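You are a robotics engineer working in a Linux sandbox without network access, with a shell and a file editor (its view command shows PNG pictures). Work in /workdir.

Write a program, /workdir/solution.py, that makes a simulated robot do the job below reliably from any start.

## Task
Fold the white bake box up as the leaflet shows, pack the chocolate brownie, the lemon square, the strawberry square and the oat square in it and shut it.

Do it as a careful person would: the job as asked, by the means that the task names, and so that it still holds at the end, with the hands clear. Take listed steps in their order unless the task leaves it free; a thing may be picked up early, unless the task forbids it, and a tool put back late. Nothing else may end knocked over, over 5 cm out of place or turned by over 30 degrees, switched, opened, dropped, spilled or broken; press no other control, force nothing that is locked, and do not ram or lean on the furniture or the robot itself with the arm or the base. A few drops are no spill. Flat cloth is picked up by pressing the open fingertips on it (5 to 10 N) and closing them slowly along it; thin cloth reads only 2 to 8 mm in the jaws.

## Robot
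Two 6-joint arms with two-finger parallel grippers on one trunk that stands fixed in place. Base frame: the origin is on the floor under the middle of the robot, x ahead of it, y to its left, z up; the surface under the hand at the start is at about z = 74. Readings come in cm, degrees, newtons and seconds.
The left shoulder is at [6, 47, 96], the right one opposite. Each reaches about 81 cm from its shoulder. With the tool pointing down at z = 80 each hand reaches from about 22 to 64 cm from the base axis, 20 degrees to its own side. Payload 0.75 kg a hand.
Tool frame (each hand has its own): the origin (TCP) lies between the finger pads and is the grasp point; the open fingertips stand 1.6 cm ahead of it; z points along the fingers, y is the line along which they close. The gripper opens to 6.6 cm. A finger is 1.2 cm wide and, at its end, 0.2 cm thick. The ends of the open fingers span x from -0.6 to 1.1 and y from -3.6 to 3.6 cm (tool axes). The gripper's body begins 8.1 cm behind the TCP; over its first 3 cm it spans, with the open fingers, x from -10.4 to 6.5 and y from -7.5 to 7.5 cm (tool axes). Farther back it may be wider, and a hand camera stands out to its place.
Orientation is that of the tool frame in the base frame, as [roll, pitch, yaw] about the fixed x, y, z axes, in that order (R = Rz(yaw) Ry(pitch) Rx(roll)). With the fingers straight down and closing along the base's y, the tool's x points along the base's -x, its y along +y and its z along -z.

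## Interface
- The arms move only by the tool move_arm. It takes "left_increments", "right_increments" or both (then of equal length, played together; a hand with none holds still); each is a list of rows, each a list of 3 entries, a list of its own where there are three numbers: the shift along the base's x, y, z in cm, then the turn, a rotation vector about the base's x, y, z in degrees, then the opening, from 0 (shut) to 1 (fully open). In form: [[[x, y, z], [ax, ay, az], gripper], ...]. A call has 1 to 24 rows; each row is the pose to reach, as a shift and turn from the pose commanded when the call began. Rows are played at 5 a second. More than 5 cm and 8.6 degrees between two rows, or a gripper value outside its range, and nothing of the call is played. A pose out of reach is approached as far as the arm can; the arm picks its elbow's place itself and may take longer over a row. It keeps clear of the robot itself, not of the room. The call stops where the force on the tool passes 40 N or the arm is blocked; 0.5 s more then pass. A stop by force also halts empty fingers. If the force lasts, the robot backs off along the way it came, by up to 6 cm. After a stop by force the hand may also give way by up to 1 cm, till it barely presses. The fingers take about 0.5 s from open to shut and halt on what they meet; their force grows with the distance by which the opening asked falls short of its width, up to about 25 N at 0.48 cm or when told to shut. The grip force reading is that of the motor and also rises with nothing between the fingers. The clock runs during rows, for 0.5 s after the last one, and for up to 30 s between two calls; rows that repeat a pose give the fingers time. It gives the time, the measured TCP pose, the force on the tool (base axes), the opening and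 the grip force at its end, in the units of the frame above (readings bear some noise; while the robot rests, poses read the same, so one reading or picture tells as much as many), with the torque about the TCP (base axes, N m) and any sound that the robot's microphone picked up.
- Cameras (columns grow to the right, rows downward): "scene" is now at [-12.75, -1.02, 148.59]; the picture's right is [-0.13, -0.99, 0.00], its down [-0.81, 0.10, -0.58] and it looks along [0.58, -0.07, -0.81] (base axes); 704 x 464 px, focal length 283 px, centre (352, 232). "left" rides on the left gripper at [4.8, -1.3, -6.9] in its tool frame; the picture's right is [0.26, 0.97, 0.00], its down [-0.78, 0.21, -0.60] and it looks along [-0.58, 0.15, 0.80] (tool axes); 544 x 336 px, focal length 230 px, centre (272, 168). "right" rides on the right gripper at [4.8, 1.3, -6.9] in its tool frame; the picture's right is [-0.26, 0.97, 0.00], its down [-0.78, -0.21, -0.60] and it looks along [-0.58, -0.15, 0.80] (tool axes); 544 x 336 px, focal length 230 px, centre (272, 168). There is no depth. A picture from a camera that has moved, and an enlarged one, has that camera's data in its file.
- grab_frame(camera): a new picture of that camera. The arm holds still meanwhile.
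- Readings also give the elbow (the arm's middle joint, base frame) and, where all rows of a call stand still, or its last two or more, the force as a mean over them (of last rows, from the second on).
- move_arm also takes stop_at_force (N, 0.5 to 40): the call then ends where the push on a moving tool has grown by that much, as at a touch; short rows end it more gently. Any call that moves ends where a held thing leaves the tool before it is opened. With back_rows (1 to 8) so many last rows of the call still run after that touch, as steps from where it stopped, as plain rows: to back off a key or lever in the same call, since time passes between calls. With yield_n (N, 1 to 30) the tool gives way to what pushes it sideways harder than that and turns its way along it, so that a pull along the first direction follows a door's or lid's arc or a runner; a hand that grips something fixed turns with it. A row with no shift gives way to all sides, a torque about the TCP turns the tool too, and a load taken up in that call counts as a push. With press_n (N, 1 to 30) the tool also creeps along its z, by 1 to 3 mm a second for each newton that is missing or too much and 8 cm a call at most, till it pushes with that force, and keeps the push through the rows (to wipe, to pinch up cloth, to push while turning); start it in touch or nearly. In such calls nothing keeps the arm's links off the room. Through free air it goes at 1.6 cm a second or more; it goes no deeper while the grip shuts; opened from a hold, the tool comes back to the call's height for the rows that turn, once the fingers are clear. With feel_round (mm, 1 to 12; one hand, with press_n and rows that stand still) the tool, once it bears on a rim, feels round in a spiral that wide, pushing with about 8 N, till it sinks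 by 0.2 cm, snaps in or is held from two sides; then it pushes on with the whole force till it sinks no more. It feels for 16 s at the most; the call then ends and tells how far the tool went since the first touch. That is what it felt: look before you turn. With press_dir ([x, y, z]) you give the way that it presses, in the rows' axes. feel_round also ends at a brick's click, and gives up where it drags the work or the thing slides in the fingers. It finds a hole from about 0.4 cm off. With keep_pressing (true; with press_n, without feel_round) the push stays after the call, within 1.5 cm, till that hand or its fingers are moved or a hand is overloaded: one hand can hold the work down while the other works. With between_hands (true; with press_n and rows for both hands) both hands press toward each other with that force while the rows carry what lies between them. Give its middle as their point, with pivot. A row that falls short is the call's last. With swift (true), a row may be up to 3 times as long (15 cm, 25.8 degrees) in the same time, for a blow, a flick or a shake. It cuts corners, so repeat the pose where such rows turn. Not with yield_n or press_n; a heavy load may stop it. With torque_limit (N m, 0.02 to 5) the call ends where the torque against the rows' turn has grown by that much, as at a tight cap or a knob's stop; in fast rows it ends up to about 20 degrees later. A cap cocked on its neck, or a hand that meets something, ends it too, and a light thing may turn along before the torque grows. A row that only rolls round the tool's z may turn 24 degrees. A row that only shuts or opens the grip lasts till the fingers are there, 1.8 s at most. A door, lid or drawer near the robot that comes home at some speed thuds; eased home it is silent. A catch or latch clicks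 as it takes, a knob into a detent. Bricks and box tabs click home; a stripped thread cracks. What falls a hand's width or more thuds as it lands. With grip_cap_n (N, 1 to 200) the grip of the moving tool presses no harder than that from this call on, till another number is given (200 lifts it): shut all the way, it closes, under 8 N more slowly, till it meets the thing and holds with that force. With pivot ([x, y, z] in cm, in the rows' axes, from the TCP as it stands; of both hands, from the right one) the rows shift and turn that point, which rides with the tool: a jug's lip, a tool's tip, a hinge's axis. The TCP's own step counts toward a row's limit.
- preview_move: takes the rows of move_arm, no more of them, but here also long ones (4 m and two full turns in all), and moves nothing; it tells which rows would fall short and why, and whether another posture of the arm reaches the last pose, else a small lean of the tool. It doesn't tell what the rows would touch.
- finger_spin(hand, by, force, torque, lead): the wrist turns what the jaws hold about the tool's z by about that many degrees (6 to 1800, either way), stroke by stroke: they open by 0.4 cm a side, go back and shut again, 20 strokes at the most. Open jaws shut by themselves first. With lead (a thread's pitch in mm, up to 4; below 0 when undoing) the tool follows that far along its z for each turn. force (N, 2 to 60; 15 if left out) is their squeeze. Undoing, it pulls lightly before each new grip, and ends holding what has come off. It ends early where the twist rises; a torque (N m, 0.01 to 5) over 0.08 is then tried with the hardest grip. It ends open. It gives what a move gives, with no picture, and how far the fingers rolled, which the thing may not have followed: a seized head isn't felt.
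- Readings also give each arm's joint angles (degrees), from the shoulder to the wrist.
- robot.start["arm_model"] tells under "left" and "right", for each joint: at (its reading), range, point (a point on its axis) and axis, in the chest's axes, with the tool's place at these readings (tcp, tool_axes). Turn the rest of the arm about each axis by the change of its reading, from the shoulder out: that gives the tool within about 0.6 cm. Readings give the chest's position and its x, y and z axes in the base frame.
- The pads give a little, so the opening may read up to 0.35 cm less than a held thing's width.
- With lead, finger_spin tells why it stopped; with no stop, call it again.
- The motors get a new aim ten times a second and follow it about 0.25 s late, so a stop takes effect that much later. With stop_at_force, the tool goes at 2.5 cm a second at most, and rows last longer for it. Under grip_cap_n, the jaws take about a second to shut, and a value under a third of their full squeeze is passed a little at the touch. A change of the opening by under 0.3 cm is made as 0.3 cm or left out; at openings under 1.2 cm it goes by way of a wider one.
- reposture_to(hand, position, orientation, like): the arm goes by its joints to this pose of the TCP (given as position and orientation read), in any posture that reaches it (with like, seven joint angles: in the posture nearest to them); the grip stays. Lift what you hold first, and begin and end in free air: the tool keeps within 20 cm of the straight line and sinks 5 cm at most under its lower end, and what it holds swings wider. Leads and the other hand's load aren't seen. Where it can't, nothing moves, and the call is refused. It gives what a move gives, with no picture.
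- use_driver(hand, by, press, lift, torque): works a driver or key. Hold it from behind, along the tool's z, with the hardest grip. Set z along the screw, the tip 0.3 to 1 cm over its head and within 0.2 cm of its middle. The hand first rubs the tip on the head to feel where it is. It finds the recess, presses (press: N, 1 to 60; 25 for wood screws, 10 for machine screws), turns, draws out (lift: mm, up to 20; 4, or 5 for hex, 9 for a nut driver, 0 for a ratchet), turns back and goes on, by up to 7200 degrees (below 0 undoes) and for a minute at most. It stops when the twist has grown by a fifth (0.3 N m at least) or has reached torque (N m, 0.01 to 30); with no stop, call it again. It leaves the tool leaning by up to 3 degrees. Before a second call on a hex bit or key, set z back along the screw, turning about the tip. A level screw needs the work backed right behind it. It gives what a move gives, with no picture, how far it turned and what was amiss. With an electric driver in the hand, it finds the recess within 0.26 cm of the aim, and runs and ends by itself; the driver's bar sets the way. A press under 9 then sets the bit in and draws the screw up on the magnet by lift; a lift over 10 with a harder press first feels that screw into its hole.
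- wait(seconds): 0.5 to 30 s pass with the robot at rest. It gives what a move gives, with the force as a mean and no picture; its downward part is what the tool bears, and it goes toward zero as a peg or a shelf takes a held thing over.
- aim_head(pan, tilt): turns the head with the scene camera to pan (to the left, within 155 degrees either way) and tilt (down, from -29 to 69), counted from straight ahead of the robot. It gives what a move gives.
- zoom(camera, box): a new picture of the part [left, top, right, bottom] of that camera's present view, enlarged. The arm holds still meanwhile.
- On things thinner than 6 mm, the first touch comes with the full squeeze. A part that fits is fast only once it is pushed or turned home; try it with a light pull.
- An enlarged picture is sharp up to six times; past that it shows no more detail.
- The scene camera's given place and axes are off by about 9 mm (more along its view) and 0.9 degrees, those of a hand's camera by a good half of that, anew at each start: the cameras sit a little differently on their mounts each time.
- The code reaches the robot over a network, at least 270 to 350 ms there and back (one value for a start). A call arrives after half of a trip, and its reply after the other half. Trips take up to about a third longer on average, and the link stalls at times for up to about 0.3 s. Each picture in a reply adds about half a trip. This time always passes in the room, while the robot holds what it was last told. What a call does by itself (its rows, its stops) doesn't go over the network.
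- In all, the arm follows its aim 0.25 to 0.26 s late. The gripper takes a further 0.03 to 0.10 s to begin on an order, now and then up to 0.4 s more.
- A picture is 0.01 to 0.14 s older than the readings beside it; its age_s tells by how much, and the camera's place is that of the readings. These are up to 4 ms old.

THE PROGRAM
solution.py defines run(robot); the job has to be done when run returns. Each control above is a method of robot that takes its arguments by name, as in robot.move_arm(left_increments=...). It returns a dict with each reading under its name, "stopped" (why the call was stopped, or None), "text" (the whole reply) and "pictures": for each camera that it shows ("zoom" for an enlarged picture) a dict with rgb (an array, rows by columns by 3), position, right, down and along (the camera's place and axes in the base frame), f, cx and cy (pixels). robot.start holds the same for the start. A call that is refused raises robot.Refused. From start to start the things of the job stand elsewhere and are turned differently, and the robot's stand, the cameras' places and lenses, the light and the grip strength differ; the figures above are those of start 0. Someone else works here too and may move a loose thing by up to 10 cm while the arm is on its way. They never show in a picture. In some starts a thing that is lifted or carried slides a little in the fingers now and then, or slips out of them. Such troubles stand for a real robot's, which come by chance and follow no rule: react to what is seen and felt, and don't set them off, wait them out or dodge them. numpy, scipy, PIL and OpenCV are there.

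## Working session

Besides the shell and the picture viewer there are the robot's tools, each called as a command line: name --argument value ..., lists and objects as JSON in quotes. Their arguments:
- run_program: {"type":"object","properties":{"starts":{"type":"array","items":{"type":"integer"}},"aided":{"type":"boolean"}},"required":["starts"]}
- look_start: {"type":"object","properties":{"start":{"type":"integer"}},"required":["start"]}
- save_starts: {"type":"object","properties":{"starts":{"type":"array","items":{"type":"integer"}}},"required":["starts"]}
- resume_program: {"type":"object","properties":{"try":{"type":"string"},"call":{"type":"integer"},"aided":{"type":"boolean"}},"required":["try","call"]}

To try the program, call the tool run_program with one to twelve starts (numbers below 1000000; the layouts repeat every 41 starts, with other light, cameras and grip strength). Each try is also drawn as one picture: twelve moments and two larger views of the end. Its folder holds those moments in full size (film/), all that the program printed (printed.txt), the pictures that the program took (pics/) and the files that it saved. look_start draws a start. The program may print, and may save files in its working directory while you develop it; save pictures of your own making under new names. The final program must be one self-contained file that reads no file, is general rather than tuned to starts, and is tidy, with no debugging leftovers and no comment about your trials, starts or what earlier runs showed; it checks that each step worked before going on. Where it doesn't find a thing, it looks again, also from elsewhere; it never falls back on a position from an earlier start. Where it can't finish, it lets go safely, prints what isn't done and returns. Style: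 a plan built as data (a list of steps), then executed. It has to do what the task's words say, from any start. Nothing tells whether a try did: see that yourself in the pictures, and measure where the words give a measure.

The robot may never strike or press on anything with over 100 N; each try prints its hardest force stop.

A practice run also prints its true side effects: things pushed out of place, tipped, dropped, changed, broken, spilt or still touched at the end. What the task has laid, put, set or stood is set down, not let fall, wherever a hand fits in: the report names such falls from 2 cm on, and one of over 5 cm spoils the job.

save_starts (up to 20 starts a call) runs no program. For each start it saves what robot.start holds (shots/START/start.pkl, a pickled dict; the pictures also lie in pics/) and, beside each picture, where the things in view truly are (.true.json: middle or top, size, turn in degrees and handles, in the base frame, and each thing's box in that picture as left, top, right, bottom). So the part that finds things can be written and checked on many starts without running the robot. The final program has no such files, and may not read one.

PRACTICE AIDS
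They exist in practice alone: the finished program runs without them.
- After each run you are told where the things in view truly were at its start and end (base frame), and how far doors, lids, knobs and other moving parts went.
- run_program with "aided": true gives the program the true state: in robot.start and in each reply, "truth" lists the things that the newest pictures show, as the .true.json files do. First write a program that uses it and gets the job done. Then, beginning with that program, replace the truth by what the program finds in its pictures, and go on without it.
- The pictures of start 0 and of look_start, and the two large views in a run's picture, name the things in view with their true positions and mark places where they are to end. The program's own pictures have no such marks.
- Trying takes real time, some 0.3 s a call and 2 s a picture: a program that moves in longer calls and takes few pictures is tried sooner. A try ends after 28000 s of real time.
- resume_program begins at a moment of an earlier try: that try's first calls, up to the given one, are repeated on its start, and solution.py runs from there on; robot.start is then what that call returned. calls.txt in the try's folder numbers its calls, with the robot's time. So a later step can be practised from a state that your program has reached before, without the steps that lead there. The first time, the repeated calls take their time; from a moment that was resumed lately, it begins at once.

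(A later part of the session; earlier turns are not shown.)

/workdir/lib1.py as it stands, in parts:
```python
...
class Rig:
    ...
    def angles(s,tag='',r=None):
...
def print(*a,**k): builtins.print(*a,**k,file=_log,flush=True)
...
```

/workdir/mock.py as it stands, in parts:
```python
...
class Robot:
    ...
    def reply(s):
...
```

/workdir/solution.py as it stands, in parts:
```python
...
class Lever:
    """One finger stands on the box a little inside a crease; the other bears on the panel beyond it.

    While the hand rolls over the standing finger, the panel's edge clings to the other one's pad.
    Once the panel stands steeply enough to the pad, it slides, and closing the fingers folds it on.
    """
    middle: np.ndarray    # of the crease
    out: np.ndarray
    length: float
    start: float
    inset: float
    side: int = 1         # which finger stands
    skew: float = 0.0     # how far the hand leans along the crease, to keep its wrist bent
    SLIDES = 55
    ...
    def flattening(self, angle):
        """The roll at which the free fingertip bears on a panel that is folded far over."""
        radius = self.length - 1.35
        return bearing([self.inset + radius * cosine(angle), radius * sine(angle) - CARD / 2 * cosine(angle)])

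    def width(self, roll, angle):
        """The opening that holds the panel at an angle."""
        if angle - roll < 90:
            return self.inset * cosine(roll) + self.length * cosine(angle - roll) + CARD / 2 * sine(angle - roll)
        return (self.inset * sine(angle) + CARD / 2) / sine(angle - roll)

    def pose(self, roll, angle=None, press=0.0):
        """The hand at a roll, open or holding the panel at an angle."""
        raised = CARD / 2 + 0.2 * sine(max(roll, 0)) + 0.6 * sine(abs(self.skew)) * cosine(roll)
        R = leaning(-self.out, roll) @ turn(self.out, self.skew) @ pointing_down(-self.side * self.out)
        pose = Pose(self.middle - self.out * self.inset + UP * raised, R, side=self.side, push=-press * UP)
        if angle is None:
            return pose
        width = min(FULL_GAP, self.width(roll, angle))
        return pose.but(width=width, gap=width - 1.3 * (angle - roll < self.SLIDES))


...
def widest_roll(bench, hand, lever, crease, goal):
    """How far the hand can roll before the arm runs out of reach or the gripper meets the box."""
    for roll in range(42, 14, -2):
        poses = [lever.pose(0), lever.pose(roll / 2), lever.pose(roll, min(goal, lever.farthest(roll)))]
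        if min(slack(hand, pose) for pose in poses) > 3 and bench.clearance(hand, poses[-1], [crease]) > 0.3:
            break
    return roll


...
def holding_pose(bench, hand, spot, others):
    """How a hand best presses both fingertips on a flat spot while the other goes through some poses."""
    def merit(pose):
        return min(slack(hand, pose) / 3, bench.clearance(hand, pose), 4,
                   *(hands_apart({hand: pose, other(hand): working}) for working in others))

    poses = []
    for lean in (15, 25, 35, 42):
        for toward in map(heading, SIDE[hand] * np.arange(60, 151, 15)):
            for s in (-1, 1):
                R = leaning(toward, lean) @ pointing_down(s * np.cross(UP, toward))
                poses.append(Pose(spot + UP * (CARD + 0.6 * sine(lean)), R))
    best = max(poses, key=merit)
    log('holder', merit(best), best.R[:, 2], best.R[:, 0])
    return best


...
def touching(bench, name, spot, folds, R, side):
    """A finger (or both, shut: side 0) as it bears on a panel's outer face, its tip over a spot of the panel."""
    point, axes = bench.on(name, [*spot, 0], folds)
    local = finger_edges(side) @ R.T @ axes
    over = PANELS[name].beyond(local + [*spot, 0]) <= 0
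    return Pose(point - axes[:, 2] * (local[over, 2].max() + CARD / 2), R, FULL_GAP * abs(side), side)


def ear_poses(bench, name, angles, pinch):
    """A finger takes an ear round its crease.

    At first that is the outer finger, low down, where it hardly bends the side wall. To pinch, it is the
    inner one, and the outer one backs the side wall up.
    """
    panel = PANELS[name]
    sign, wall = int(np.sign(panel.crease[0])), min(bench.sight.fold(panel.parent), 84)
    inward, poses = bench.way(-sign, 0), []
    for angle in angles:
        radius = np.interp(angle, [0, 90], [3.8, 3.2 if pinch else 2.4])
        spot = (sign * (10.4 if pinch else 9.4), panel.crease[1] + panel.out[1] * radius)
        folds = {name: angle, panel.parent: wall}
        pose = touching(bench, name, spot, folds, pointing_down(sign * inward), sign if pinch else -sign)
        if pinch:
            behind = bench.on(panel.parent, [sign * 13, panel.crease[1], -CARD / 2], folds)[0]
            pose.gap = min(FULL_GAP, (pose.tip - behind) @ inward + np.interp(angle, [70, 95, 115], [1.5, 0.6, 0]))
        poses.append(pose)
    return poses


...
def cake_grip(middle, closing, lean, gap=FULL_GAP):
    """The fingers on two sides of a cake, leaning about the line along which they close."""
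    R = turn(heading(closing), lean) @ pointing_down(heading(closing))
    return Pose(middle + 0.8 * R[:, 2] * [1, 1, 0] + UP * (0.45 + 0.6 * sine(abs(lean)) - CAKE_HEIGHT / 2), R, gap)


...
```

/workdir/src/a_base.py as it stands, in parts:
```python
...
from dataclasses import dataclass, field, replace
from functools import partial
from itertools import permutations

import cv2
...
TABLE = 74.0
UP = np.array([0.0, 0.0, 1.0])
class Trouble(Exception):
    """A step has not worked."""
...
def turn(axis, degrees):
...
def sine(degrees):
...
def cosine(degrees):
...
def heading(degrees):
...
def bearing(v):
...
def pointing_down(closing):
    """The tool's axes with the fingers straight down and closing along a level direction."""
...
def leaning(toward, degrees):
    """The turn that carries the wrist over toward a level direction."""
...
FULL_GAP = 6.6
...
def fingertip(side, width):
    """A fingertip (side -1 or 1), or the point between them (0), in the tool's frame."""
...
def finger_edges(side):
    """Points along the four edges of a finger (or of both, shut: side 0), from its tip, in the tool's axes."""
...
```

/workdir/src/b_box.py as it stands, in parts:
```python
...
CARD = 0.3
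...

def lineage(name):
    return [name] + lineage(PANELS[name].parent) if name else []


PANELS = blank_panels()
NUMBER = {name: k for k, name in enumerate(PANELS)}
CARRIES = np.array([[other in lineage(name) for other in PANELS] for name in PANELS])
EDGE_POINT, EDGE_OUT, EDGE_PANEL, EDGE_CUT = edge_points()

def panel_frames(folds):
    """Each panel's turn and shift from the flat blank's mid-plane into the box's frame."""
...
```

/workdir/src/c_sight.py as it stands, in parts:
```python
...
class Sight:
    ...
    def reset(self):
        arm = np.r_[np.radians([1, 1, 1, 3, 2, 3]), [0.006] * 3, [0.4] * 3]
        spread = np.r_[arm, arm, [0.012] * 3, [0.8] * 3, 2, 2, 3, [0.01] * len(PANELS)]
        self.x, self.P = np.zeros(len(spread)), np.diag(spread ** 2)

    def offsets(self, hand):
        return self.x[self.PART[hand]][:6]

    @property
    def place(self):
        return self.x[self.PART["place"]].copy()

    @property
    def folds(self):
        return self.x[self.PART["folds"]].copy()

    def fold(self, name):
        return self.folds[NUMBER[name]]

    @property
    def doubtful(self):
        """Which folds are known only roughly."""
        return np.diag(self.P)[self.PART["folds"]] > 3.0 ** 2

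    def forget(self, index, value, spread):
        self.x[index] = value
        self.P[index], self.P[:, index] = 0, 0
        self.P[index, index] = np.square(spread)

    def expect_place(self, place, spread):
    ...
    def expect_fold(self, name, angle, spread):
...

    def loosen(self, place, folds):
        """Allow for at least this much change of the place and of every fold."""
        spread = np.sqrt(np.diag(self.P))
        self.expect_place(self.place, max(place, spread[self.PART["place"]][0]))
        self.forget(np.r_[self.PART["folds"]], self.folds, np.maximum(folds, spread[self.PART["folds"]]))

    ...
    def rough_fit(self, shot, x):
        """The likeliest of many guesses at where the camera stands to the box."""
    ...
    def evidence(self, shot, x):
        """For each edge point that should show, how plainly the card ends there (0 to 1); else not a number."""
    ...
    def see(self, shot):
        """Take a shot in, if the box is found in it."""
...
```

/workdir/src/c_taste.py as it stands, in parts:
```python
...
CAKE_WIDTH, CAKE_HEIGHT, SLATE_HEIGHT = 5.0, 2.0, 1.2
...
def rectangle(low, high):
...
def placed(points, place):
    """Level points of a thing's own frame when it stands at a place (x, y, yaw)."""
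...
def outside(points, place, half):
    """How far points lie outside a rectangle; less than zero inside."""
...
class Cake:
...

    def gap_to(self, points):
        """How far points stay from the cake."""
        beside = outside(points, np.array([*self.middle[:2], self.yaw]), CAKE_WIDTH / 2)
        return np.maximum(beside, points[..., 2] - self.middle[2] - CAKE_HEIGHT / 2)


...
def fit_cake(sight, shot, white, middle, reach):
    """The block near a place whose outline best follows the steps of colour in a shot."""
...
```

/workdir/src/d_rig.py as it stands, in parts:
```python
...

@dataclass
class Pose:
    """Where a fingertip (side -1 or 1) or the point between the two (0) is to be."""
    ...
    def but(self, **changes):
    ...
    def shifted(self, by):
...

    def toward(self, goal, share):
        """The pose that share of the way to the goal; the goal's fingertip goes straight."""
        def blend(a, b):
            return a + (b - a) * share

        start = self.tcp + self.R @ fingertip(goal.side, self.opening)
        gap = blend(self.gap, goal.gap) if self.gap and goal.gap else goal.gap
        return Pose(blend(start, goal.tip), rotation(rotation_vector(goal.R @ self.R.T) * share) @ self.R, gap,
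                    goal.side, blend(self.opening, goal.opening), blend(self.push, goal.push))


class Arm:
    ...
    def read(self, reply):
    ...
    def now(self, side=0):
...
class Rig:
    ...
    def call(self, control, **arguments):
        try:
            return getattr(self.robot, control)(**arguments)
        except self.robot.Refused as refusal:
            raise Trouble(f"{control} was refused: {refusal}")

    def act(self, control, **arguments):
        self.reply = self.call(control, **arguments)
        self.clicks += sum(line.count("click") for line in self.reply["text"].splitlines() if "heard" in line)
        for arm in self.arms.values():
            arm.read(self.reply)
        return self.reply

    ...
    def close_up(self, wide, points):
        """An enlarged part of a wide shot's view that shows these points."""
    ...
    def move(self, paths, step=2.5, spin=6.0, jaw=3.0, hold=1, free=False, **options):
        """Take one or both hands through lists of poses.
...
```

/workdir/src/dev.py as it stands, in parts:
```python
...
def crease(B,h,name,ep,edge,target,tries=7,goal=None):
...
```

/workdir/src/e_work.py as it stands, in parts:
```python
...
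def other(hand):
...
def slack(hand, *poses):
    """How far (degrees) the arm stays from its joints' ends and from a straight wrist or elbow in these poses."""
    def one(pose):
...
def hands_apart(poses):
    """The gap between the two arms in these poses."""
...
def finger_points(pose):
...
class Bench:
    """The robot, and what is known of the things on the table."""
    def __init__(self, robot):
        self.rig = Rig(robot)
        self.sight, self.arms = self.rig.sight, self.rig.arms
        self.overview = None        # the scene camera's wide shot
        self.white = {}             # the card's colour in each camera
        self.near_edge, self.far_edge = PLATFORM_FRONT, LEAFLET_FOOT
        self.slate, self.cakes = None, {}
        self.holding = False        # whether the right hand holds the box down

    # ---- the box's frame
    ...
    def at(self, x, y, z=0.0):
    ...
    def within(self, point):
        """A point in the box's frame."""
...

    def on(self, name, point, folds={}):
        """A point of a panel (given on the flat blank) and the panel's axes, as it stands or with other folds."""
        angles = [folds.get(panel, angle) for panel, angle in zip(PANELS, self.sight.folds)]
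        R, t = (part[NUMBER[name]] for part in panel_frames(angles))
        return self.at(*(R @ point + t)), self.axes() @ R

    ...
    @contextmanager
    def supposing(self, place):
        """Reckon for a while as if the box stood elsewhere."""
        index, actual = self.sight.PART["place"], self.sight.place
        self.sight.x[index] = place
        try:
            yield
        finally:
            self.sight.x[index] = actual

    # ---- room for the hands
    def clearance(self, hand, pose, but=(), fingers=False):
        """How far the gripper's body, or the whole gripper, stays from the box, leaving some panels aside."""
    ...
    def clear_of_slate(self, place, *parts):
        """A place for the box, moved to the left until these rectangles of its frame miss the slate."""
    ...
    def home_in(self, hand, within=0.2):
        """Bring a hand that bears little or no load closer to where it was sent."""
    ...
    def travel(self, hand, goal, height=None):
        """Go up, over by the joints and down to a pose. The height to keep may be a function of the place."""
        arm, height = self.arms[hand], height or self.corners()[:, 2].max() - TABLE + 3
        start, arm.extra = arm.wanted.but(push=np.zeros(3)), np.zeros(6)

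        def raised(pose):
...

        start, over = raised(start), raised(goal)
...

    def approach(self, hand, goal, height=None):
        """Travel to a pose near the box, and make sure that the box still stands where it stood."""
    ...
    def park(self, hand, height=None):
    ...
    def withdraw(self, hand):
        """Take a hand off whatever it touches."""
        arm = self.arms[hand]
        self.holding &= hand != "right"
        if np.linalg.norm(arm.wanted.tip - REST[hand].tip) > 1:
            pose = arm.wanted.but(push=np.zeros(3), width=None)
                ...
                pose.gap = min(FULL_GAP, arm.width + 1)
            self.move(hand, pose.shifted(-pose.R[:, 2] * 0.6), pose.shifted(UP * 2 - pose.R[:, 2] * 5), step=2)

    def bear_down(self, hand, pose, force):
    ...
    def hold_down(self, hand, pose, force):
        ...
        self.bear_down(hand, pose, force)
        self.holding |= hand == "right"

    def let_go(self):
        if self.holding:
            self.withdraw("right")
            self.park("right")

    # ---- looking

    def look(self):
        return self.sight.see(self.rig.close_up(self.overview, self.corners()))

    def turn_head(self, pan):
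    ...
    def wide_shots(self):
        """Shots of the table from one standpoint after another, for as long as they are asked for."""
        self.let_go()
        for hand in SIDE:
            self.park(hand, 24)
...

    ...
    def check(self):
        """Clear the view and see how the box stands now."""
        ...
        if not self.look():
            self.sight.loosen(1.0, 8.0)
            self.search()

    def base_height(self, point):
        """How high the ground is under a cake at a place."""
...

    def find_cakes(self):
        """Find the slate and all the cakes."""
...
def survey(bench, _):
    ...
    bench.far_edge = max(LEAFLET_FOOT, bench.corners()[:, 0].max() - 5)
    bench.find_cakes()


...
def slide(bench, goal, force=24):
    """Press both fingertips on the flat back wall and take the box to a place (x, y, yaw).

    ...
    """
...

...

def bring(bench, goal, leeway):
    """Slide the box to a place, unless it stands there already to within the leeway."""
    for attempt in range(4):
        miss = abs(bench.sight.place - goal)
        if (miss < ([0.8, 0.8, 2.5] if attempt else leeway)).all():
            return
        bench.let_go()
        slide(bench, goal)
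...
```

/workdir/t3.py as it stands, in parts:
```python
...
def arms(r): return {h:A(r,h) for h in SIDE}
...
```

```bash
cd /workdir; sed -n '/^def main/,$p' runs/063_start4/solution.py | cut -c1-220; echo ------; cat old/exp_click.py | cut -c1-220; echo -----; sed -n '/^def main/,$p' runs/060_start4/solution.py | cut -c1-220
```

```text
def main(B):
    restore(B,'060_start4/front')
    for k in range(2):
        B.slide('left',np.array([35,14.5,0.]),(0,11.1),24); B.check(None); state(B,'place %s'%B.sight.place)
        if abs(B.sight.place[2])<4 and np.linalg.norm(B.sight.place[:2]-[35,14.5])<1.5: break
    save(B,'near')
    roll(B)
------
def rolling(B,lean,outer,inner=None,gap=FULL_GAP,x=-1.5,tilt=12):
    """outer=(y,z) of the outer tip from the front crease."""
    R=leaning(B.way(-1,0),tilt)@leaning(B.way(0,-1),lean)@pointing_down(B.way(0,1))
    return Pose(B.at(x,-8.65+outer[0],outer[1]),R,gap,-1)
def roll_poses(B):
    fw=B.sight.fold('front wall'); out={}
    def face(a,r,off=0): return (-r*cosine(a)-(CARD/2+off)*sine(a),CARD/2+r*sine(a)-(CARD/2+off)*cosine(a))
    out['before']=[rolling(B,30,face(fw-3,4.0,1.2))]
    out['raise']=[rolling(B,30,face(a,4.0,.2*cosine(a))) for a in np.linspace(fw,89,6)]
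    for tot,wt,lean,r in ((178,6,30,3.7),(195,7,28,3.7),(212,9,22,3.9),(226,12,12,4.3)):
        p,ax=B.on('inner wall',np.array([0,-14.25-r,-CARD/2]),{'front wall':89,'wall top':wt,'inner wall':tot-89-wt})
        _,y,z=(p-B.at(0,-8.65))@B.axes(); w=(y+.35)/cosine(lean)
        out[tot]=[rolling(B,lean,(-.35,z-w*sine(lean)),gap=w)]
    out['down']=[rolling(B,0,(-.35,1.0),gap=w-.2)]
    return out
def presser(B,spot):
    right=B.arms['right'].wanted; poses=[]
    for lean in (20,30,40):
        for t in range(30,121,15):
            for r in range(0,360,45):
                poses.append(Pose(spot,leaning(heading(t),lean)@pointing_down(heading(r)),0.))
    merit=lambda p:min(slack('left',p)/3,hands_apart({'left':p,'right':right}),hands_apart({'left':p.shifted(-p.R[:,2]*5),'right':right}))
    best=max(poses,key=merit); log('presser',merit(best),best.R[:,2],best.R[:,0]); return best
def roll(B):
    h='right'; arm=B.arms[h]; P=roll_poses(B)
    hold=holding_pose(B,'left',B.at(0,1),[p[-1] for p in P.values()])
    hold_down(B,'left',hold,18)
    B.travel(h,P['before'][0].shifted(UP*6+B.way(0,-2))); B.check(h); P=roll_poses(B)
    B.move(h,P['before'][0],hold=2); B.home_in(h,.25)
    for k,p in P.items():
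        B.move(h,*p,step=.6,jaw=.4,spin=3,hold=2,grip_cap_n=15); state(B,str(k),h)
    save(B,'down')
    last=p[-1]
    for g in (2.4,1.6):
        B.move(h,last.but(gap=g),jaw=.3,hold=2,grip_cap_n=15); state(B,'gap',h)
    last=last.but(gap=0,width=1.0).shifted(B.way(0,.15))
    B.move(h,last,hold=5,grip_cap_n=12); state(B,'squeezed 12',h); peek(B,'sq',B.at(0,-8,3),9,None)
    B.move(h,last,hold=5,grip_cap_n=200); state(B,'squeezed',h)
    B.move(h,last.but(gap=1.3,width=None),hold=3,grip_cap_n=200); state(B,'eased',h)
    pose=B.arms['left'].wanted.but(push=np.zeros(3)); B.move('left',pose.shifted(UP*.6),pose.shifted(UP*9+B.way(0,4)))
    save(B,'eased')
    pr=presser(B,B.at(6,-8.2,5.6)); L='left'
    B.travel(L,pr.shifted(-pr.R[:,2]*12)); B.move(L,pr.shifted(-pr.R[:,2]*2+UP*.7),pr.shifted(UP*.7),hold=2); B.home_in(L); state(B,'over',L); peek(B,'over',B.at(0,-8,3),9,None)
    for f in (5,10,15,20,27):
        B.move(L,pr.shifted(-UP*.3).but(push=-f*UP),hold=3); state(B,'press %d'%f,L)
    peek(B,'pr',B.at(0,-8,3),9,None)
    B.move(L,pr.shifted(UP*1),pr.shifted(-pr.R[:,2]*8),hold=2); state(B,'off',L)
    B.move(h,last.but(gap=5,width=None).shifted(B.way(0,-1.5)),hold=2); state(B,'open',h); peek(B,'op',B.at(0,-8,3),9,None)
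    save(B,'rolled')
def again(B,h,*p,**k):
    for i in range(3):
        try: return B.move(h,*p,**k)
        except Trouble as e:
            if 'held thing' not in str(e): raise
def main(B):
    restore(B,'065_start4/ready'); h='right'; L='left'; last=B.arms[h].wanted
    pr=presser(B,B.at(6,-8.2,5.5))
    again(B,L,pr.shifted(-pr.R[:,2]*2+UP*.7),pr.shifted(UP*.8),hold=2); B.home_in(L)
    again(B,L,pr.shifted(-UP*.2).but(push=-8*UP),hold=3); state(B,'press',L)
    again(B,h,last.shifted(UP*.5),hold=5,grip_cap_n=5); state(B,'cap5',h)
    for f in (12,17,22,27,31,35,38):
        again(B,L,pr.shifted(-UP*.3).but(push=-f*UP),hold=3); state(B,'press %d w%.2f g%.0f'%(f,B.arms[h].width,B.arms[h].grip),L)
        if 'click' in B.rig.reply['text']: break
    peek(B,'pr',B.at(2,-8,4),9,None); save(B,'pressed')
    again(B,h,last.but(gap=1.6,width=None).shifted(B.way(0,-.3)),hold=3); state(B,'eased',h)
    again(B,L,pr.shifted(UP*1),pr.shifted(-pr.R[:,2]*8),hold=2); state(B,'off',L)
    again(B,h,last.but(gap=6.5,width=None).shifted(B.way(0,-2)),hold=2); state(B,'open',h); peek(B,'op',B.at(0,-8,3),9,None)
    save(B,'rolled')
-----
def main(B):
    restore(B,'055_start4/held'); h='left'
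    R=pointing_down(B.way(-1,0))
    sweep(B,'right side',R,172,32); B.check(h); state(B,'rest')
    for n in EARS:
        for k in range(4):
            fold_ear(B,n,174 if 'back' in n else 162); B.check(h); state(B,'rest '+n)
            if MOCK: B.sight.expect_fold(n,55+35*k,.1)
            if B.sight.fold(n)>(86 if 'back' in n else 78): break
    let_go(B); B.check(h); save(B,'ears')
    crease(B,h,'wall top','inner wall',(0,-18.9),87,7,170)
    save(B,'inner')
    crease(B,h,'front wall','wall top',(0,-14.25),48,6,97)
    for n in ('left side','right side'):
        square_up(B,n); B.check(h); state(B,n)
    keep(B,'front')
    save(B,'front')
    if MOCK: [B.sight.expect_fold(n,a,.1) for n,a in (('front wall',48),('inner wall',78))]
    roll(B)
```

```bash
cd /workdir; cat old/exp_ears2.py | cut -c1-220; echo ------; cat old/exp_front1.py | cut -c1-220; echo; sed -n '/^def main/,$p' runs/079_start4/solution.py | cut -c1-220; cut -c1-130 runs/079_start4/log.txt | head -40
```

```text
EARS=['left back ear','right back ear','left front ear','right front ear']
MOCK=os.getcwd()=='/tmp/mock'
def main(B):
    restore(B,'054_start4/levered'); h='left'
    R=pointing_down(B.way(-1,0))
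    for n in ('left side','right side'): B.sight.expect_fold(n,82,.1)
    others=[p for n in EARS[2:] for p in ear_poses(B,n,[0,45,90,110],False)+ear_poses(B,n,[55,90],True)]+sweep_poses(B,'right side',R,[60,160])
    cheat(B)
    hp=holding_pose(B,B.at(0,-16.3),others)
    hold_down(B,hp); state(B,'hold','right')
    for n in ('right side','left side'):
        if MOCK: B.sight.expect_fold(n,40,.1)
        for goal in (162,168,172):
            sweep(B,n,R,goal,15+(goal-162)*.8); B.check(h); state(B,'rest','right')
            if MOCK: B.sight.expect_fold(n,84,.1)
            if B.sight.fold(n)>81: break
    keep(B,'sides'); save(B,'held')
    for n in EARS:
        for k in range(4):
            fold_ear(B,n,174 if 'back' in n else 158); B.check(h); state(B,'rest '+n)
            if MOCK: B.sight.expect_fold(n,55+35*k,.1)
            if B.sight.fold(n)>(86 if 'back' in n else 76): break
    keep(B,'ears')
    let_go(B); B.check(h); state(B,'free'); peek(B,'ears',B.at(0,0,2),18,None)
    save(B,'ears')
------
EARS=['left back ear','right back ear','left front ear','right front ear']
MOCK=os.getcwd()=='/tmp/mock'
def main(B):
    restore(B,'051_start4/station'); h='left'
    crease(B,h,'right side','right side',(13,0),38,5,95)
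    crease(B,h,'left side','left side',(-13,0),38,5,95)
    if MOCK: [B.sight.expect_fold(n,40,.1) for n in ('left side','right side')]
    R=pointing_down(B.way(-1,0))
    others=[p for n in EARS[2:] for p in ear_poses(B,n,[-20,45,90,110],False)]+sweep_poses(B,'right side',R,[60,160])
    save(B,'levered')
    hp=holding_pose(B,B.at(0,-16.3),others)
    hold_down(B,hp); state(B,'hold','right')
    for n,f in (('right side',14),('left side',20)):
        if MOCK: B.sight.expect_fold(n,40,.1)
        sweep(B,n,R,155,f); B.check(h); state(B,'rest','right')
    keep(B,'sides'); save(B,'held')
    for n in EARS:
        for k in range(4):
            fold_ear(B,n,165 if 'back' in n else 132); B.check(h); state(B,'rest '+n)
            if MOCK: B.sight.expect_fold(n,55+30*k,.1)
            if B.sight.fold(n)>(78 if 'back' in n else 63): break
    keep(B,'ears')
    let_go(B); B.check(h); state(B,'free'); peek(B,'ears',B.at(0,0,2),18,None)
    save(B,'ears')

def main(B):
    restore(B,'077_start4/near')
    cakes=find_cakes(B,list(TINTS))
    if MOCK: cakes={k:Cake(np.array([55,-15.-8*i,76.2]),5) for i,k in enumerate(TINTS)}
    m,plan=packing_plan(B,picks(cakes),slot_room(B,SLOTS)); log(m,plan)
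    for name,slot,h,lean,a,b in plan:
        if not MOCK: take_cake(B,cakes[name],h,lean,a)
        set_cake(B,h,slot_grip(B,slot,b,lean)); B.check(h); state(B,name)
        t=B.rig.robot.truth.get(name)
        if t: log((np.array(t['centre'])+[*B.gauge[:2],0]-B.at(0,0))@B.axes(),t['yaw'],t['tilt'])
    for h in SIDE: B.travel(h,REST[h])
    B.check(None); peek(B,'packed',B.at(0,8,2),20,None); save(B,'packed')
lemon square [ 54.76 -23.22  76.2 ] 1.0 0.909210999806722
strawberry square [ 54.64 -31.38  76.2 ] 5.5 0.7304738362630209
oat square [ 56.16 -39.4   76.2 ] 3.0 0.8308025201161703
chocolate brownie [ 53.08 -15.18  76.2 ] 7.5 0.6629616281260615
0.30047258756944006 [('strawberry square', (3.1, 3.3), 'right', 20, np.float64(275.5), 0), ('lemon square', (-3.1, 3.3), 'right', 
 seen [ 0.3  -0.04  0.  ] 2.0 0.8819960543983861
651  at tip 22.1,-36.7,1.9 e 0.1,0.0,0.1 w6.52 g0 F1,0,2 box 0.5,0.2,0.0 
653  grip tip 22.1,-36.9,1.8 e 0.1,-0.2,-0.1 w4.28 g4 F2,0,4 box 0.5,0.2,0.0 
654  lifted tip 22.0,-36.9,4.5 e 0.0,-0.2,-0.3 w4.28 g5 F-1,-0,-4 box 0.5,0.2,0.0 
659  down tip 3.1,3.7,1.1 e -0.0,0.1,-0.1 w4.28 g4 F2,3,1 box 0.5,0.2,0.0 
662 strawberry square  box 0.5,0.2,0.0 rfe=90
[2.96 3.25 1.3 ] -90.0 0
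 seen [0.26 0.   0.  ] 0.5 0.9158162117004395
668  at tip 21.3,-28.8,1.9 e 0.0,0.1,0.1 w6.56 g0 F-0,0,2 box 0.5,0.2,0.0 
670  grip tip 21.3,-29.0,1.6 e -0.0,-0.1,-0.1 w4.36 g3 F-1,1,3 box 0.5,0.2,0.0 
671  lifted tip 21.2,-29.0,4.4 e -0.1,-0.1,-0.3 w4.36 g4 F-1,-0,-3 box 0.5,0.2,0.0 
676  down tip -3.1,3.5,1.1 e -0.0,0.0,0.0 w4.36 g4 F2,2,1 box 0.5,0.2,0.0 
679 lemon square  box 0.5,0.2,0.0 
[-3.04  3.25  1.3 ] -89.0 0
 seen [ 0.34 -0.12  0.  ] 0.5 0.9457288583119711
684  at tip 22.5,-45.2,1.7 e 0.0,-0.0,0.1 w6.56 g0 F1,-1,1 box 0.5,0.2,0.0 
686  grip tip 22.3,-45.3,1.4 e -0.1,-0.1,-0.3 w4.32 g4 F-0,0,3 box 0.5,0.2,0.0 
687  lifted tip 22.3,-45.3,4.4 e -0.1,-0.1,-0.2 w4.32 g4 F-1,-1,-2 box 0.5,0.2,0.0 
693  down tip 3.2,-2.9,1.0 e 0.1,0.0,0.1 w4.32 g4 F-5,-7,-0 box 0.5,0.2,0.0 
696 oat square  box 0.5,0.2,0.0 
[ 3.25 -2.96  1.3 ] 1.0 0
 seen [0.34 0.   0.  ] 1.0 0.7331746419270834
702  at tip 19.8,-20.8,1.8 e 0.0,-0.0,0.1 w6.60 g0 F2,1,1 box 0.5,0.2,0.0 
704  grip tip 19.7,-20.9,1.6 e -0.0,-0.1,-0.0 w4.44 g4 F-2,-1,2 box 0.5,0.2,0.0 
705  lifted tip 19.7,-20.9,4.4 e -0.1,-0.1,-0.3 w4.44 g3 F-1,-0,-3 box 0.5,0.2,0.0 
713  down tip -3.2,-2.9,1.1 e -0.1,-0.0,0.2 w4.44 g2 F0,1,1 box 0.5,0.2,0.0 
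716 chocolate brownie  box 0.5,0.2,0.0 
[-3.15 -2.95  1.3 ] 91.0 0
SAVED packed call 721
```

```bash
cd /workdir; sed -n '/^def rolling/,/^def main/p' runs/063_start4/solution.py | cut -c1-220; sed -n '/^def square_up/,/^$/p' runs/060_start4/solution.py; cut -c1-130 runs/060_start4/log.txt | head -70
```

```text
def rolling(B,lean,outer,inner=None,gap=FULL_GAP,x=-1.0,tilt=12):
    """outer=(y,z) of the outer tip from the front crease."""
    R=leaning(B.way(-1,0),tilt)@leaning(B.way(0,-1),lean)@pointing_down(B.way(0,1))
    return Pose(B.at(x,-8.65+outer[0],outer[1]),R,gap,-1)
def roll_poses(B):
    fw=B.sight.fold('front wall'); out={}
    def face(a,r,off=0): return (-r*cosine(a)-(CARD/2+off)*sine(a),CARD/2+r*sine(a)-(CARD/2+off)*cosine(a))
    out['before']=[rolling(B,30,face(fw-3,4.0,1.2))]
    out['raise']=[rolling(B,30,face(a,4.0,.2*cosine(a))) for a in np.linspace(fw,91,6)]
    for tot,wt,lean in ((178,6,30),(195,7,28),(212,9,24),(228,12,20),(242,18,15),(254,28,8),(263,50,2)):
        p,ax=B.on('inner wall',np.array([0,-14.25-3.7,-CARD/2]),{'front wall':91,'wall top':wt,'inner wall':tot-91-wt})
        _,y,z=(p-B.at(0,-8.65))@B.axes(); w=(y+.05)/cosine(lean)
        out[tot]=[rolling(B,lean,(-.05,z-w*sine(lean)),gap=w)]
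    return out
def roll(B):
    h='right'; arm=B.arms[h]; P=roll_poses(B)
    log('slack',[round(slack(h,p[-1])) for p in P.values()])
    hold=holding_pose(B,'left',B.at(0,1),[p[-1] for p in P.values()])
    hold_down(B,'left',hold,18); state(B,'held','left')
    B.travel(h,P['before'][0].shifted(UP*6+B.way(0,-2))); B.check(h); P=roll_poses(B)
    B.move(h,P['before'][0],hold=2); B.home_in(h,.25); state(B,'before',h)
    for k,p in P.items():
        B.move(h,*p,step=.6,jaw=.4,spin=3,hold=2,grip_cap_n=15); state(B,str(k),h)
        if k in('raise',212,242,263): peek(B,str(k),B.at(0,-8,3),9,None)
    save(B,'r263')
    last=p[-1].but(gap=0,width=.9)
    B.move(h,last,hold=5,grip_cap_n=200); state(B,'squeezed',h); peek(B,'sq',B.at(0,-8,3),9,None)
    B.move(h,last.shifted(-UP*.6).but(push=-15*UP),hold=3); state(B,'pressed',h); peek(B,'pr',B.at(0,-8,3),9,None)
    B.move(h,last.but(gap=2.6,width=None).shifted(B.way(0,-.8)),hold=2); state(B,'open',h); peek(B,'op',B.at(0,-8,3),9,None)
    save(B,'rolled')
def main(B):
def square_up(bench, name):
    """Pinch a side wall upright, with the inner finger standing on the floor."""
    levers = [replace(lever_for(bench, name, name, PANELS[name].crease * 1.59, side), inset=3.5) for side in (-1, 1)]
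    lever = max(levers, key=lambda option: slack("left", option.pose(0)))
    stand = lever.pose(0, press=12)
    bench.travel("left", lever.pose(0).shifted(UP * 7))
    bench.move("left", lever.pose(0).shifted(UP * 0.5), stand, step=1.5)
    bench.move("left", stand.but(gap=lever.inset - 0.2), jaw=0.5, hold=3, grip_cap_n=8)
    state(bench, ' square', 'left')
    bench.move("left", stand, lever.pose(0).shifted(UP * 0.8), lever.pose(0).shifted(UP * 7), jaw=0.6)

  look failed (np.int64(15), 31)
179 rest  box 0.5,0.2,0.0 rfe=-2 rs=84 rbe=-3
185 rest left back ear  box 0.5,0.2,-0.1 bw=-1 lbe=27 lid=1
191 rest left back ear  box 0.5,0.2,-0.0 bw=0 lbe=45 lid=0
197 rest left back ear  box 0.5,0.1,-0.1 ls=80 lbe=93
203 rest right back ear  box 0.4,0.1,-0.1 rbe=37
209 rest right back ear  box 0.4,0.1,-0.2 rs=77 rbe=91
215 rest left front ear  box 0.4,0.2,-0.2 ls=86 lfe=44
221 rest left front ear  box 0.5,0.2,-0.1 ls=81 lfe=84
227 rest right front ear  box 0.4,0.2,-0.1 rfe=44 rs=84
233 rest right front ear  box 0.4,-0.0,-0.2 rfe=84 rs=78
SAVED ears call 237
248 wt -0 r42 48 w5.94 tip -0.1,-13.0,0.4 e -0.2,-0.1,-0.3 w5.28 g7 F2,-9,20 box 0.6,0.4,-0.1 wt=15 iw=35
251  rest 13  box 0.5,0.2,0.4 wt=2 iw=13
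262 wt 13 r42 63 w5.78 tip 0.1,-12.8,0.4 e 0.0,0.0,-0.4 w4.92 g7 F3,-8,20 box 0.5,0.2,0.3 wt=8 iw=63
265  rest 29  box 0.4,0.1,0.4 wt=4 iw=30 lbe=92
276 wt 30 r42 85 w5.06 tip -0.0,-12.2,0.3 e 0.0,0.3,-0.6 w3.60 g0 F3,-4,23 box 0.6,0.1,0.4 wt=14 iw=90
279  rest 45  box 0.5,0.2,0.3 wt=4 iw=47
290 wt 45 r42 98 w4.82 tip -0.1,-11.2,0.3 e -0.0,-0.1,-0.2 w4.68 g0 F2,-7,17 box 0.5,0.2,0.3 wt=12 iw=87 lfe=83
291  to 118 w3.21 tip -0.1,-11.2,0.3 e -0.0,-0.1,-0.2 w3.04 g0 F2,-8,21 box 0.5,0.2,0.3 wt=13 iw=107
292  to 138 w1.80 tip -0.1,-11.2,0.4 e -0.1,-0.1,-0.1 w1.72 g0 F2,-9,19 box 0.5,0.2,0.3 wt=10 iw=136
293  to 147 w1.52 tip -0.1,-11.2,0.4 e -0.1,-0.1,-0.1 w1.44 g0 F1,-7,20 box 0.5,0.2,0.3 wt=9 iw=144
  look failed (np.int64(42), 116)
296  rest 76  box 0.5,0.2,0.0 wt=4 iw=80
307 wt 75 r42 98 w6.34 tip -0.1,-8.7,0.4 e -0.1,0.1,-0.2 w6.08 g0 F0,-4,20 box 0.4,0.0,0.4 fw=2 wt=6 iw=101
308  to 118 w4.85 tip -0.1,-8.8,0.3 e -0.1,-0.0,-0.2 w4.64 g0 F1,-7,18 box 0.3,0.1,0.4 fw=0 wt=8 iw=116
309  to 138 w3.36 tip -0.2,-8.9,0.3 e -0.1,-0.1,-0.2 w3.16 g0 F-0,-5,25 box 0.3,0.1,0.4 iw=137
310  to 158 w2.15 tip -0.3,-9.0,0.4 e -0.3,-0.1,-0.1 w1.92 g0 F1,-8,18 box 0.2,0.2,0.4 wt=9 rfe=83 iw=152
311  to 170 w1.24 tip -0.3,-9.0,0.4 e -0.3,-0.2,-0.1 w1.04 g0 F2,-8,20 box 0.2,0.3,0.4 wt=17 iw=154
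314  rest 87  box 0.4,0.0,0.4 wt=6 iw=90
SAVED inner call 314
325 fw 0 r42 46 w5.99 tip -0.2,-8.4,0.4 e -0.2,-0.1,-0.3 w5.36 g9 F2,-8,21 box 0.4,0.5,-0.7 fw=41 wt=9 iw=101
328  rest 16  box 0.4,0.0,-0.0 fw=16 wt=6 iw=90
339 fw 16 r42 65 w5.89 tip -0.3,-8.0,0.4 e -0.2,0.0,-0.4 w4.92 g8 F-0,-7,22 box 0.3,0.7,0.0 fw=60
342  rest 27  box 0.4,0.0,0.1 fw=26 wt=5 rbe=90
353 fw 27 r42 78 w5.47 tip -0.1,-7.7,0.4 e -0.0,0.3,-0.6 w4.04 g0 F1,-4,20 box 0.4,-0.0,0.0 fw=90 rfe=90 iw=86 lfe=90
356  rest 48  box 0.4,0.1,0.1 fw=47 rfe=84 lfe=84
359  square tip -4.9,0.3,0.3 e -0.3,0.3,0.0 w3.32 g0 F-3,2,0 box 0.7,0.1,0.1 ls=83
361 left side  box 0.5,0.1,-0.2 
364  square tip 4.7,0.1,0.3 e 0.2,0.1,-0.0 w3.60 g9 F3,1,7 box 0.5,0.1,0.8 fw=46 rfe=88 rs=91
366 right side  box 0.4,0.2,0.3 rfe=84 rs=84
SAVED front call 367
370 start tip 0.1,-10.3,7.2 e 0.1,-0.0,-0.0 w6.56 g0 F1,-0,2 box 0.6,0.1,0.4 
371 150 tip 0.1,-8.7,6.3 e 0.0,0.1,-0.1 w6.56 g0 F3,-4,-1 box 0.6,0.8,0.4 fw=48 wt=6 iw=97
372 166 tip -0.1,-6.5,5.9 e -0.0,0.2,-0.4 w5.36 g0 F3,-4,-2 box 0.5,2.2,0.4 fw=51 iw=105
373 183 tip -0.0,-4.4,5.5 e -0.0,0.1,-0.1 w5.04 g0 F3,-4,0 box 0.5,2.7,0.4 fw=66 ls=84 rfe=97 iw=106 lfe=101
374 194 tip -0.0,-3.2,5.1 e -0.0,0.1,-0.0 w4.40 g0 F4,-2,1 box 0.5,2.7,0.4 fw=77 ls=86 rfe=111 rs=89 lfe=88
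375 206 tip 0.0,-3.0,4.8 e 0.0,-0.3,0.4 w3.72 g1 F1,-5,8 box 0.5,2.9,0.4 fw=82 wt=7 rfe=115 iw=107 rs=92 lfe=89
376 222 tip 0.1,-2.9,4.7 e 0.0,-1.1,1.2 w3.64 g32 F-5,-9,27 box 0.5,2.9,0.4 fw=84 wt=3 rfe=116 iw=110
  !! 377 stopped in row 4 (left hand): the force on the tool passed its limit at 43 N (the readings are from after the stop); the 
Traceback (most recent call last): | File "solution.py", line 1177, in run | File "solution.py", line 1259, in main | File "soluti
377 crash  box 0.7,3.2,0.4 fw=82 wt=7 rfe=110 iw=108 lfe=88
```

View /workdir/start0/pics/000_scene.png

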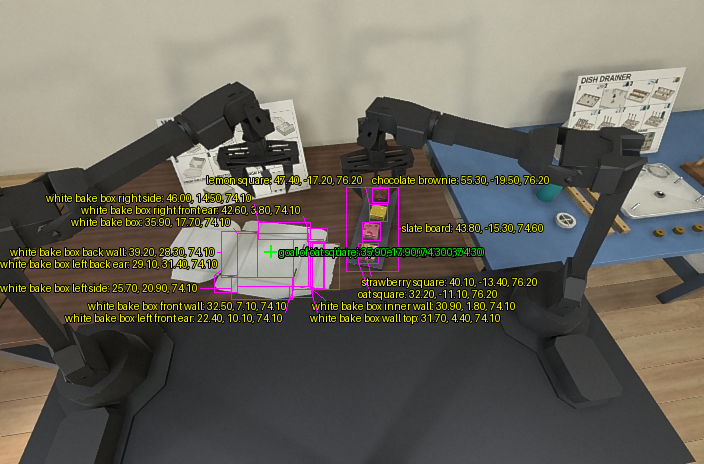

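```bash
cd /workdir; cat > src/f_fold.py <<'EOF'


# --------------------------------------------------------------------------
# Levering panels up from the table
# --------------------------------------------------------------------------

def springs_back_to(angle):
    return 0.59 * angle - 7


@dataclass
class Lever:
    """One finger stands on the box a little inside a crease; the other bears on the panel beyond it.

    While the hand rolls over the standing finger, the panel's edge clings to the other one's pad.
    Once the panel stands steeply enough to the pad, it slides, and closing the fingers folds it on.
    """
    middle: np.ndarray    # of the crease
    out: np.ndarray
    length: float
    start: float
    inset: float
    side: int             # which finger stands
    skew: float           # how far the hand leans along the crease, to keep its wrist bent
    SLIDES = 55

    def clinging(self, roll):
        rise = sine(self.start) + self.inset / self.length * sine(roll)
        return max(self.start, roll + np.degrees(np.arcsin(min(sine(self.SLIDES + 1), rise))))

    def farthest(self, roll):
        if self.clinging(roll) - roll < self.SLIDES:
            return self.clinging(roll)
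        return roll + np.degrees(np.arccos(max(-1.0, (0.45 - self.inset * cosine(roll)) / self.length)))

    def flattening(self, angle):
        """The roll at which the free fingertip bears on a panel that is folded far over."""
        radius = self.length - 1.35
        return bearing([self.inset + radius * cosine(angle), radius * sine(angle) - CARD / 2 * cosine(angle)])

    def width(self, roll, angle):
        """The opening that holds the panel at an angle."""
        if angle - roll < 90:
            return self.inset * cosine(roll) + self.length * cosine(angle - roll) + CARD / 2 * sine(angle - roll)
        return (self.inset * sine(angle) + CARD / 2) / sine(angle - roll)

    def pose(self, roll, angle=None, press=0.0):
        """The hand at a roll, open or holding the panel at an angle."""
        raised = CARD / 2 + 0.2 * sine(max(roll, 0)) + 0.6 * sine(abs(self.skew)) * cosine(roll)
        R = leaning(-self.out, roll) @ turn(self.out, self.skew) @ pointing_down(-self.side * self.out)
        pose = Pose(self.middle - self.out * self.inset + UP * raised, R, side=self.side, push=-press * UP)
        if angle is None:
            return pose
        width = min(FULL_GAP, self.width(roll, angle))
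        return pose.but(width=width, gap=width - 1.3 * (angle - roll < self.SLIDES))


def chord(bench, crease, panel):
    """The length and the angle of the line from a crease to the far edge of its own or a farther panel."""
    near, far = PANELS[crease], PANELS[panel]
    line = bench.within(bench.on(panel, far.crease + far.out * far.length)[0]) - near.crease - UP * CARD / 2
    return np.hypot(line @ near.out, line[2]), bearing([line @ near.out, line[2]])


def lever_for(bench, crease, panel):
    """The way to lever a panel about a crease that best suits the left arm."""
    (length, start), near = chord(bench, crease, panel), PANELS[crease]
    inset = min(4.6, FULL_GAP - 0.45 - length * (max(cosine(start), 0) + 0.04 * sine(start)))
    levers = [Lever(bench.at(*near.crease[:2], CARD / 2), bench.way(*near.out[:2]), length, max(start, 0), inset,
                    side, skew) for skew in (0, -5, 5, -10, 10, -14, 14) for side in (-1, 1)]
    rolls = range(0, 17 if start < 4 else 41, 8)
    return max(levers, key=lambda lever: min(6, slack("left", *map(lever.pose, rolls))))


def widest_roll(bench, lever, crease, goal):
    """How far the hand can roll before the arm runs out of reach or the gripper meets the box."""
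    for roll in range(42, 14, -2):
        poses = [lever.pose(0), lever.pose(roll / 2), lever.pose(roll, min(goal, lever.farthest(roll)))]
        if slack("left", *poses) > 3 and bench.clearance("left", poses[-1], [crease]) > 0.3:
            break
    return roll


def take_stand(bench, lever, roll, force):
    """Set the standing finger down, and move the lever's pivot to where it has landed."""
    stand = lever.pose(roll)
    bench.move("left", stand.shifted(UP * 1.5), stand.shifted(UP * 0.8), step=2, hold=2)
    bench.home_in("left", 0.25)
    bench.move("left", stand.shifted(UP * 0.1), lever.pose(roll, press=force), step=0.9, hold=2)
    miss = (bench.arms["left"].now(lever.side).tip - stand.tip) * [1, 1, 0]
    lever.inset -= miss @ lever.out
    lever.middle = lever.middle + miss - lever.out * (miss @ lever.out)


def flatten(bench, lever, roll, start, goal):
    """Fold a panel on until it lies nearly flat between the fingertips, and let it come back."""
    def roll_at(angle):
        return min(roll, np.interp(angle, [start, 135], [roll, lever.flattening(135)]), lever.flattening(max(angle, 135)))

    path = [lever.pose(roll_at(angle), angle, 32) for angle in np.linspace(start, goal, 10)]
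    bench.move("left", *path, spin=4, jaw=0.5, hold=2, grip_cap_n=14)
    bench.move("left", *[pose.but(push=-15 * UP) for pose in path[::-2]], spin=6, jaw=0.9, hold=0)


def leave_stand(bench, lever):
    """Open and roll back slowly, since a panel that snaps back loses its crease."""
    arm = bench.arms["left"]
    with suppress(Trouble):
        roll = np.degrees(np.arcsin(arm.now().R[:, 2] @ lever.out))
        eased = lever.pose(roll, press=9).but(gap=arm.width + 0.3)
        bench.move("left", eased, eased, lever.pose(0.7 * roll, press=9), lever.pose(2, press=6), jaw=0.45, hold=0)
    bench.move("left", lever.pose(2).shifted(UP * 0.8), lever.pose(0).shifted(UP * 7))


def stroke(bench, _, crease, panel, goal, gives):
    """Lever a panel about a crease toward an angle. Of the two creases on the way, the one named last gives."""
    arm, lever = bench.arms["left"], lever_for(bench, crease, panel)
    bench.approach("left", lever.pose(0).shifted(UP * 7))
    bench.expect_folding(gives, min(goal, lever.farthest(42)), [crease, *PANELS_ON[panel]])
    widest, first = widest_roll(bench, lever, crease, goal), min(0.0, 0.15 * lever.start - 3)
    force = np.interp(lever.start, [10, 45], [26, 19])

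    def press():
        return np.clip(-arm.wanted.push[2] + 0.7 * (force - arm.force[2]), force - 6, force + 14)

    take_stand(bench, lever, first, force + 3)
    with suppress(Trouble):
        bench.move("left", lever.pose(first, lever.start, press()), jaw=0.4, hold=4, grip_cap_n=13)
        for roll in np.linspace(0, widest, 5)[1:]:
            angle = min(goal, lever.clinging(roll))
            bench.move("left", lever.pose(roll, angle, press()), spin=3, jaw=0.3, hold=0,
                       grip_cap_n=18 if lever.start < 4 else 9)
            if lever.start < 12 and arm.width < lever.width(roll, angle) - 1.1:
                break
        if goal > 150 and lever.inset > lever.length + 0.2 and angle > 80:
            flatten(bench, lever, roll, angle, goal)
        else:
            last = min(goal, lever.farthest(roll), roll + 108)
            while angle + 1 < last and arm.width < lever.width(roll, angle) + 0.35:
                angle = min(angle + 20, last)
                bench.move("left", lever.pose(roll, angle, press() + 6), jaw=0.35, hold=2, grip_cap_n=14)
    leave_stand(bench, lever)


def square_up(bench, _, name):
    """Pinch a side wall upright, with the inner finger standing on the floor."""
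    lever = replace(lever_for(bench, name, name), inset=3.5)
    stand = lever.pose(0, press=12)
    bench.approach("left", lever.pose(0).shifted(UP * 7))
    bench.sight.doubt([name], 3.5)
    take_stand(bench, lever, 0, 12)
    bench.move("left", stand.but(gap=3.3), jaw=0.5, hold=3, grip_cap_n=8)
    bench.move("left", stand, lever.pose(0).shifted(UP * 0.8), lever.pose(0).shifted(UP * 7), jaw=0.6)


# --------------------------------------------------------------------------
# Pushing the sides and the ears round their creases
# --------------------------------------------------------------------------

def holding_pose(bench, hand, spot, others):
    """How a hand best presses both fingertips on a flat spot while the other goes through some poses."""
    def merit(pose):
        return min(slack(hand, pose) / 3, bench.clearance(hand, pose), 4,
                   *(hands_apart({hand: pose, other(hand): working}) for working in others))

    return max((Pose(spot + UP * (CARD + 0.6 * sine(lean)), leaning(toward, lean) @ pointing_down(s * np.cross(UP, toward)))
                for lean in (15, 25, 35, 42) for toward in map(heading, SIDE[hand] * np.arange(60, 151, 15))
                for s in (-1, 1)), key=merit)


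def sweep_poses(bench, name, angles):
    """The shut fingers, upright, as they push a side wall through these angles."""
    panel, poses = PANELS[name], []
    middle, out = bench.at(*panel.crease[:2], CARD / 2), bench.way(*panel.out[:2])
    for angle in angles:
        top = panel.length * sine(angle)
        z = top - 1.1 * sine(max(90, angle))
        at_face = (z * cosine(angle) + CARD / 2) / sine(angle)
        at_edge = panel.length * cosine(angle) + CARD / 2 * sine(angle) + 0.38 * (top - z)
        poses.append(Pose(middle + out * (max(at_face, at_edge) + 0.2) + UP * z, pointing_down(bench.way(-1, 0)), 0.0))
    return poses


def sweep(bench, attempt, name):
    """Push a side wall far over the floor, so that it springs back to upright."""
    start, out = bench.sight.fold(name), bench.way(*PANELS[name].out[:2])
    goal, force = 168 + 2 * min(attempt, 2), 20 + 6 * min(attempt, 2)
    poses = sweep_poses(bench, name, [start, *np.linspace(start + 15, goal, 11)])
    low = min(1.4, poses[0].tip[2] - TABLE - 0.7) * (start < 65)
    before = poses[0].shifted(out * (0.8 + 0.38 * low) - UP * low)
    bench.approach("left", before.shifted(UP * 3))
    bench.expect_folding(name, goal, PANELS_ON[name])
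    bench.move("left", before, hold=2)
    bench.home_in("left", 0.3)
    with suppress(Trouble):
        bench.move("left", *poses[1:], poses[-1].but(push=-force * (out * sine(goal) - UP * cosine(goal))), hold=3)
    back = sweep_poses(bench, name, np.linspace(goal, 70, 7))
    bench.move("left", *back, back[-1].shifted(out * 0.5 + UP * 4))


def touching(bench, name, spot, folds, R, side):
    """A finger (or both, shut: side 0) as it bears on a panel's outer face, its tip over a spot of the panel."""
    point, axes = bench.on(name, [*spot, 0], folds)
    local = finger_edges(side) @ R.T @ axes
    over = PANELS[name].beyond(local + [*spot, 0]) <= 0
    return Pose(point - axes[:, 2] * (local[over, 2].max() + CARD / 2), R, FULL_GAP * abs(side), side)


def ear_poses(bench, name, angles, pinch):
    """A finger takes an ear round its crease.

    At first that is the outer finger, low down, where it hardly bends the side wall. To pinch, it is the
    inner one, and the outer one backs the side wall up.
    """
    panel = PANELS[name]
    sign, wall = int(np.sign(panel.crease[0])), min(bench.sight.fold(panel.parent), 84)
    inward, poses = bench.way(-sign, 0), []
    for angle in angles:
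        radius = np.interp(angle, [0, 90], [3.8, 3.2 if pinch else 2.4])
        spot = (sign * (10.4 if pinch else 9.4), panel.crease[1] + panel.out[1] * radius)
        folds = {name: angle, panel.parent: wall}
        pose = touching(bench, name, spot, folds, pointing_down(sign * inward), sign if pinch else -sign)
        if pinch:
            behind = bench.on(panel.parent, [sign * 13, panel.crease[1], -CARD / 2], folds)[0]
            pose.gap = min(FULL_GAP, (pose.tip - behind) @ inward + np.interp(angle, [70, 95, 115], [1.5, 0.6, 0]))
        poses.append(pose)
    return poses


def fold_ear(bench, _, name, goal):
    start = bench.sight.fold(name)
    pinch = start > 35
    goal = goal if pinch else 105
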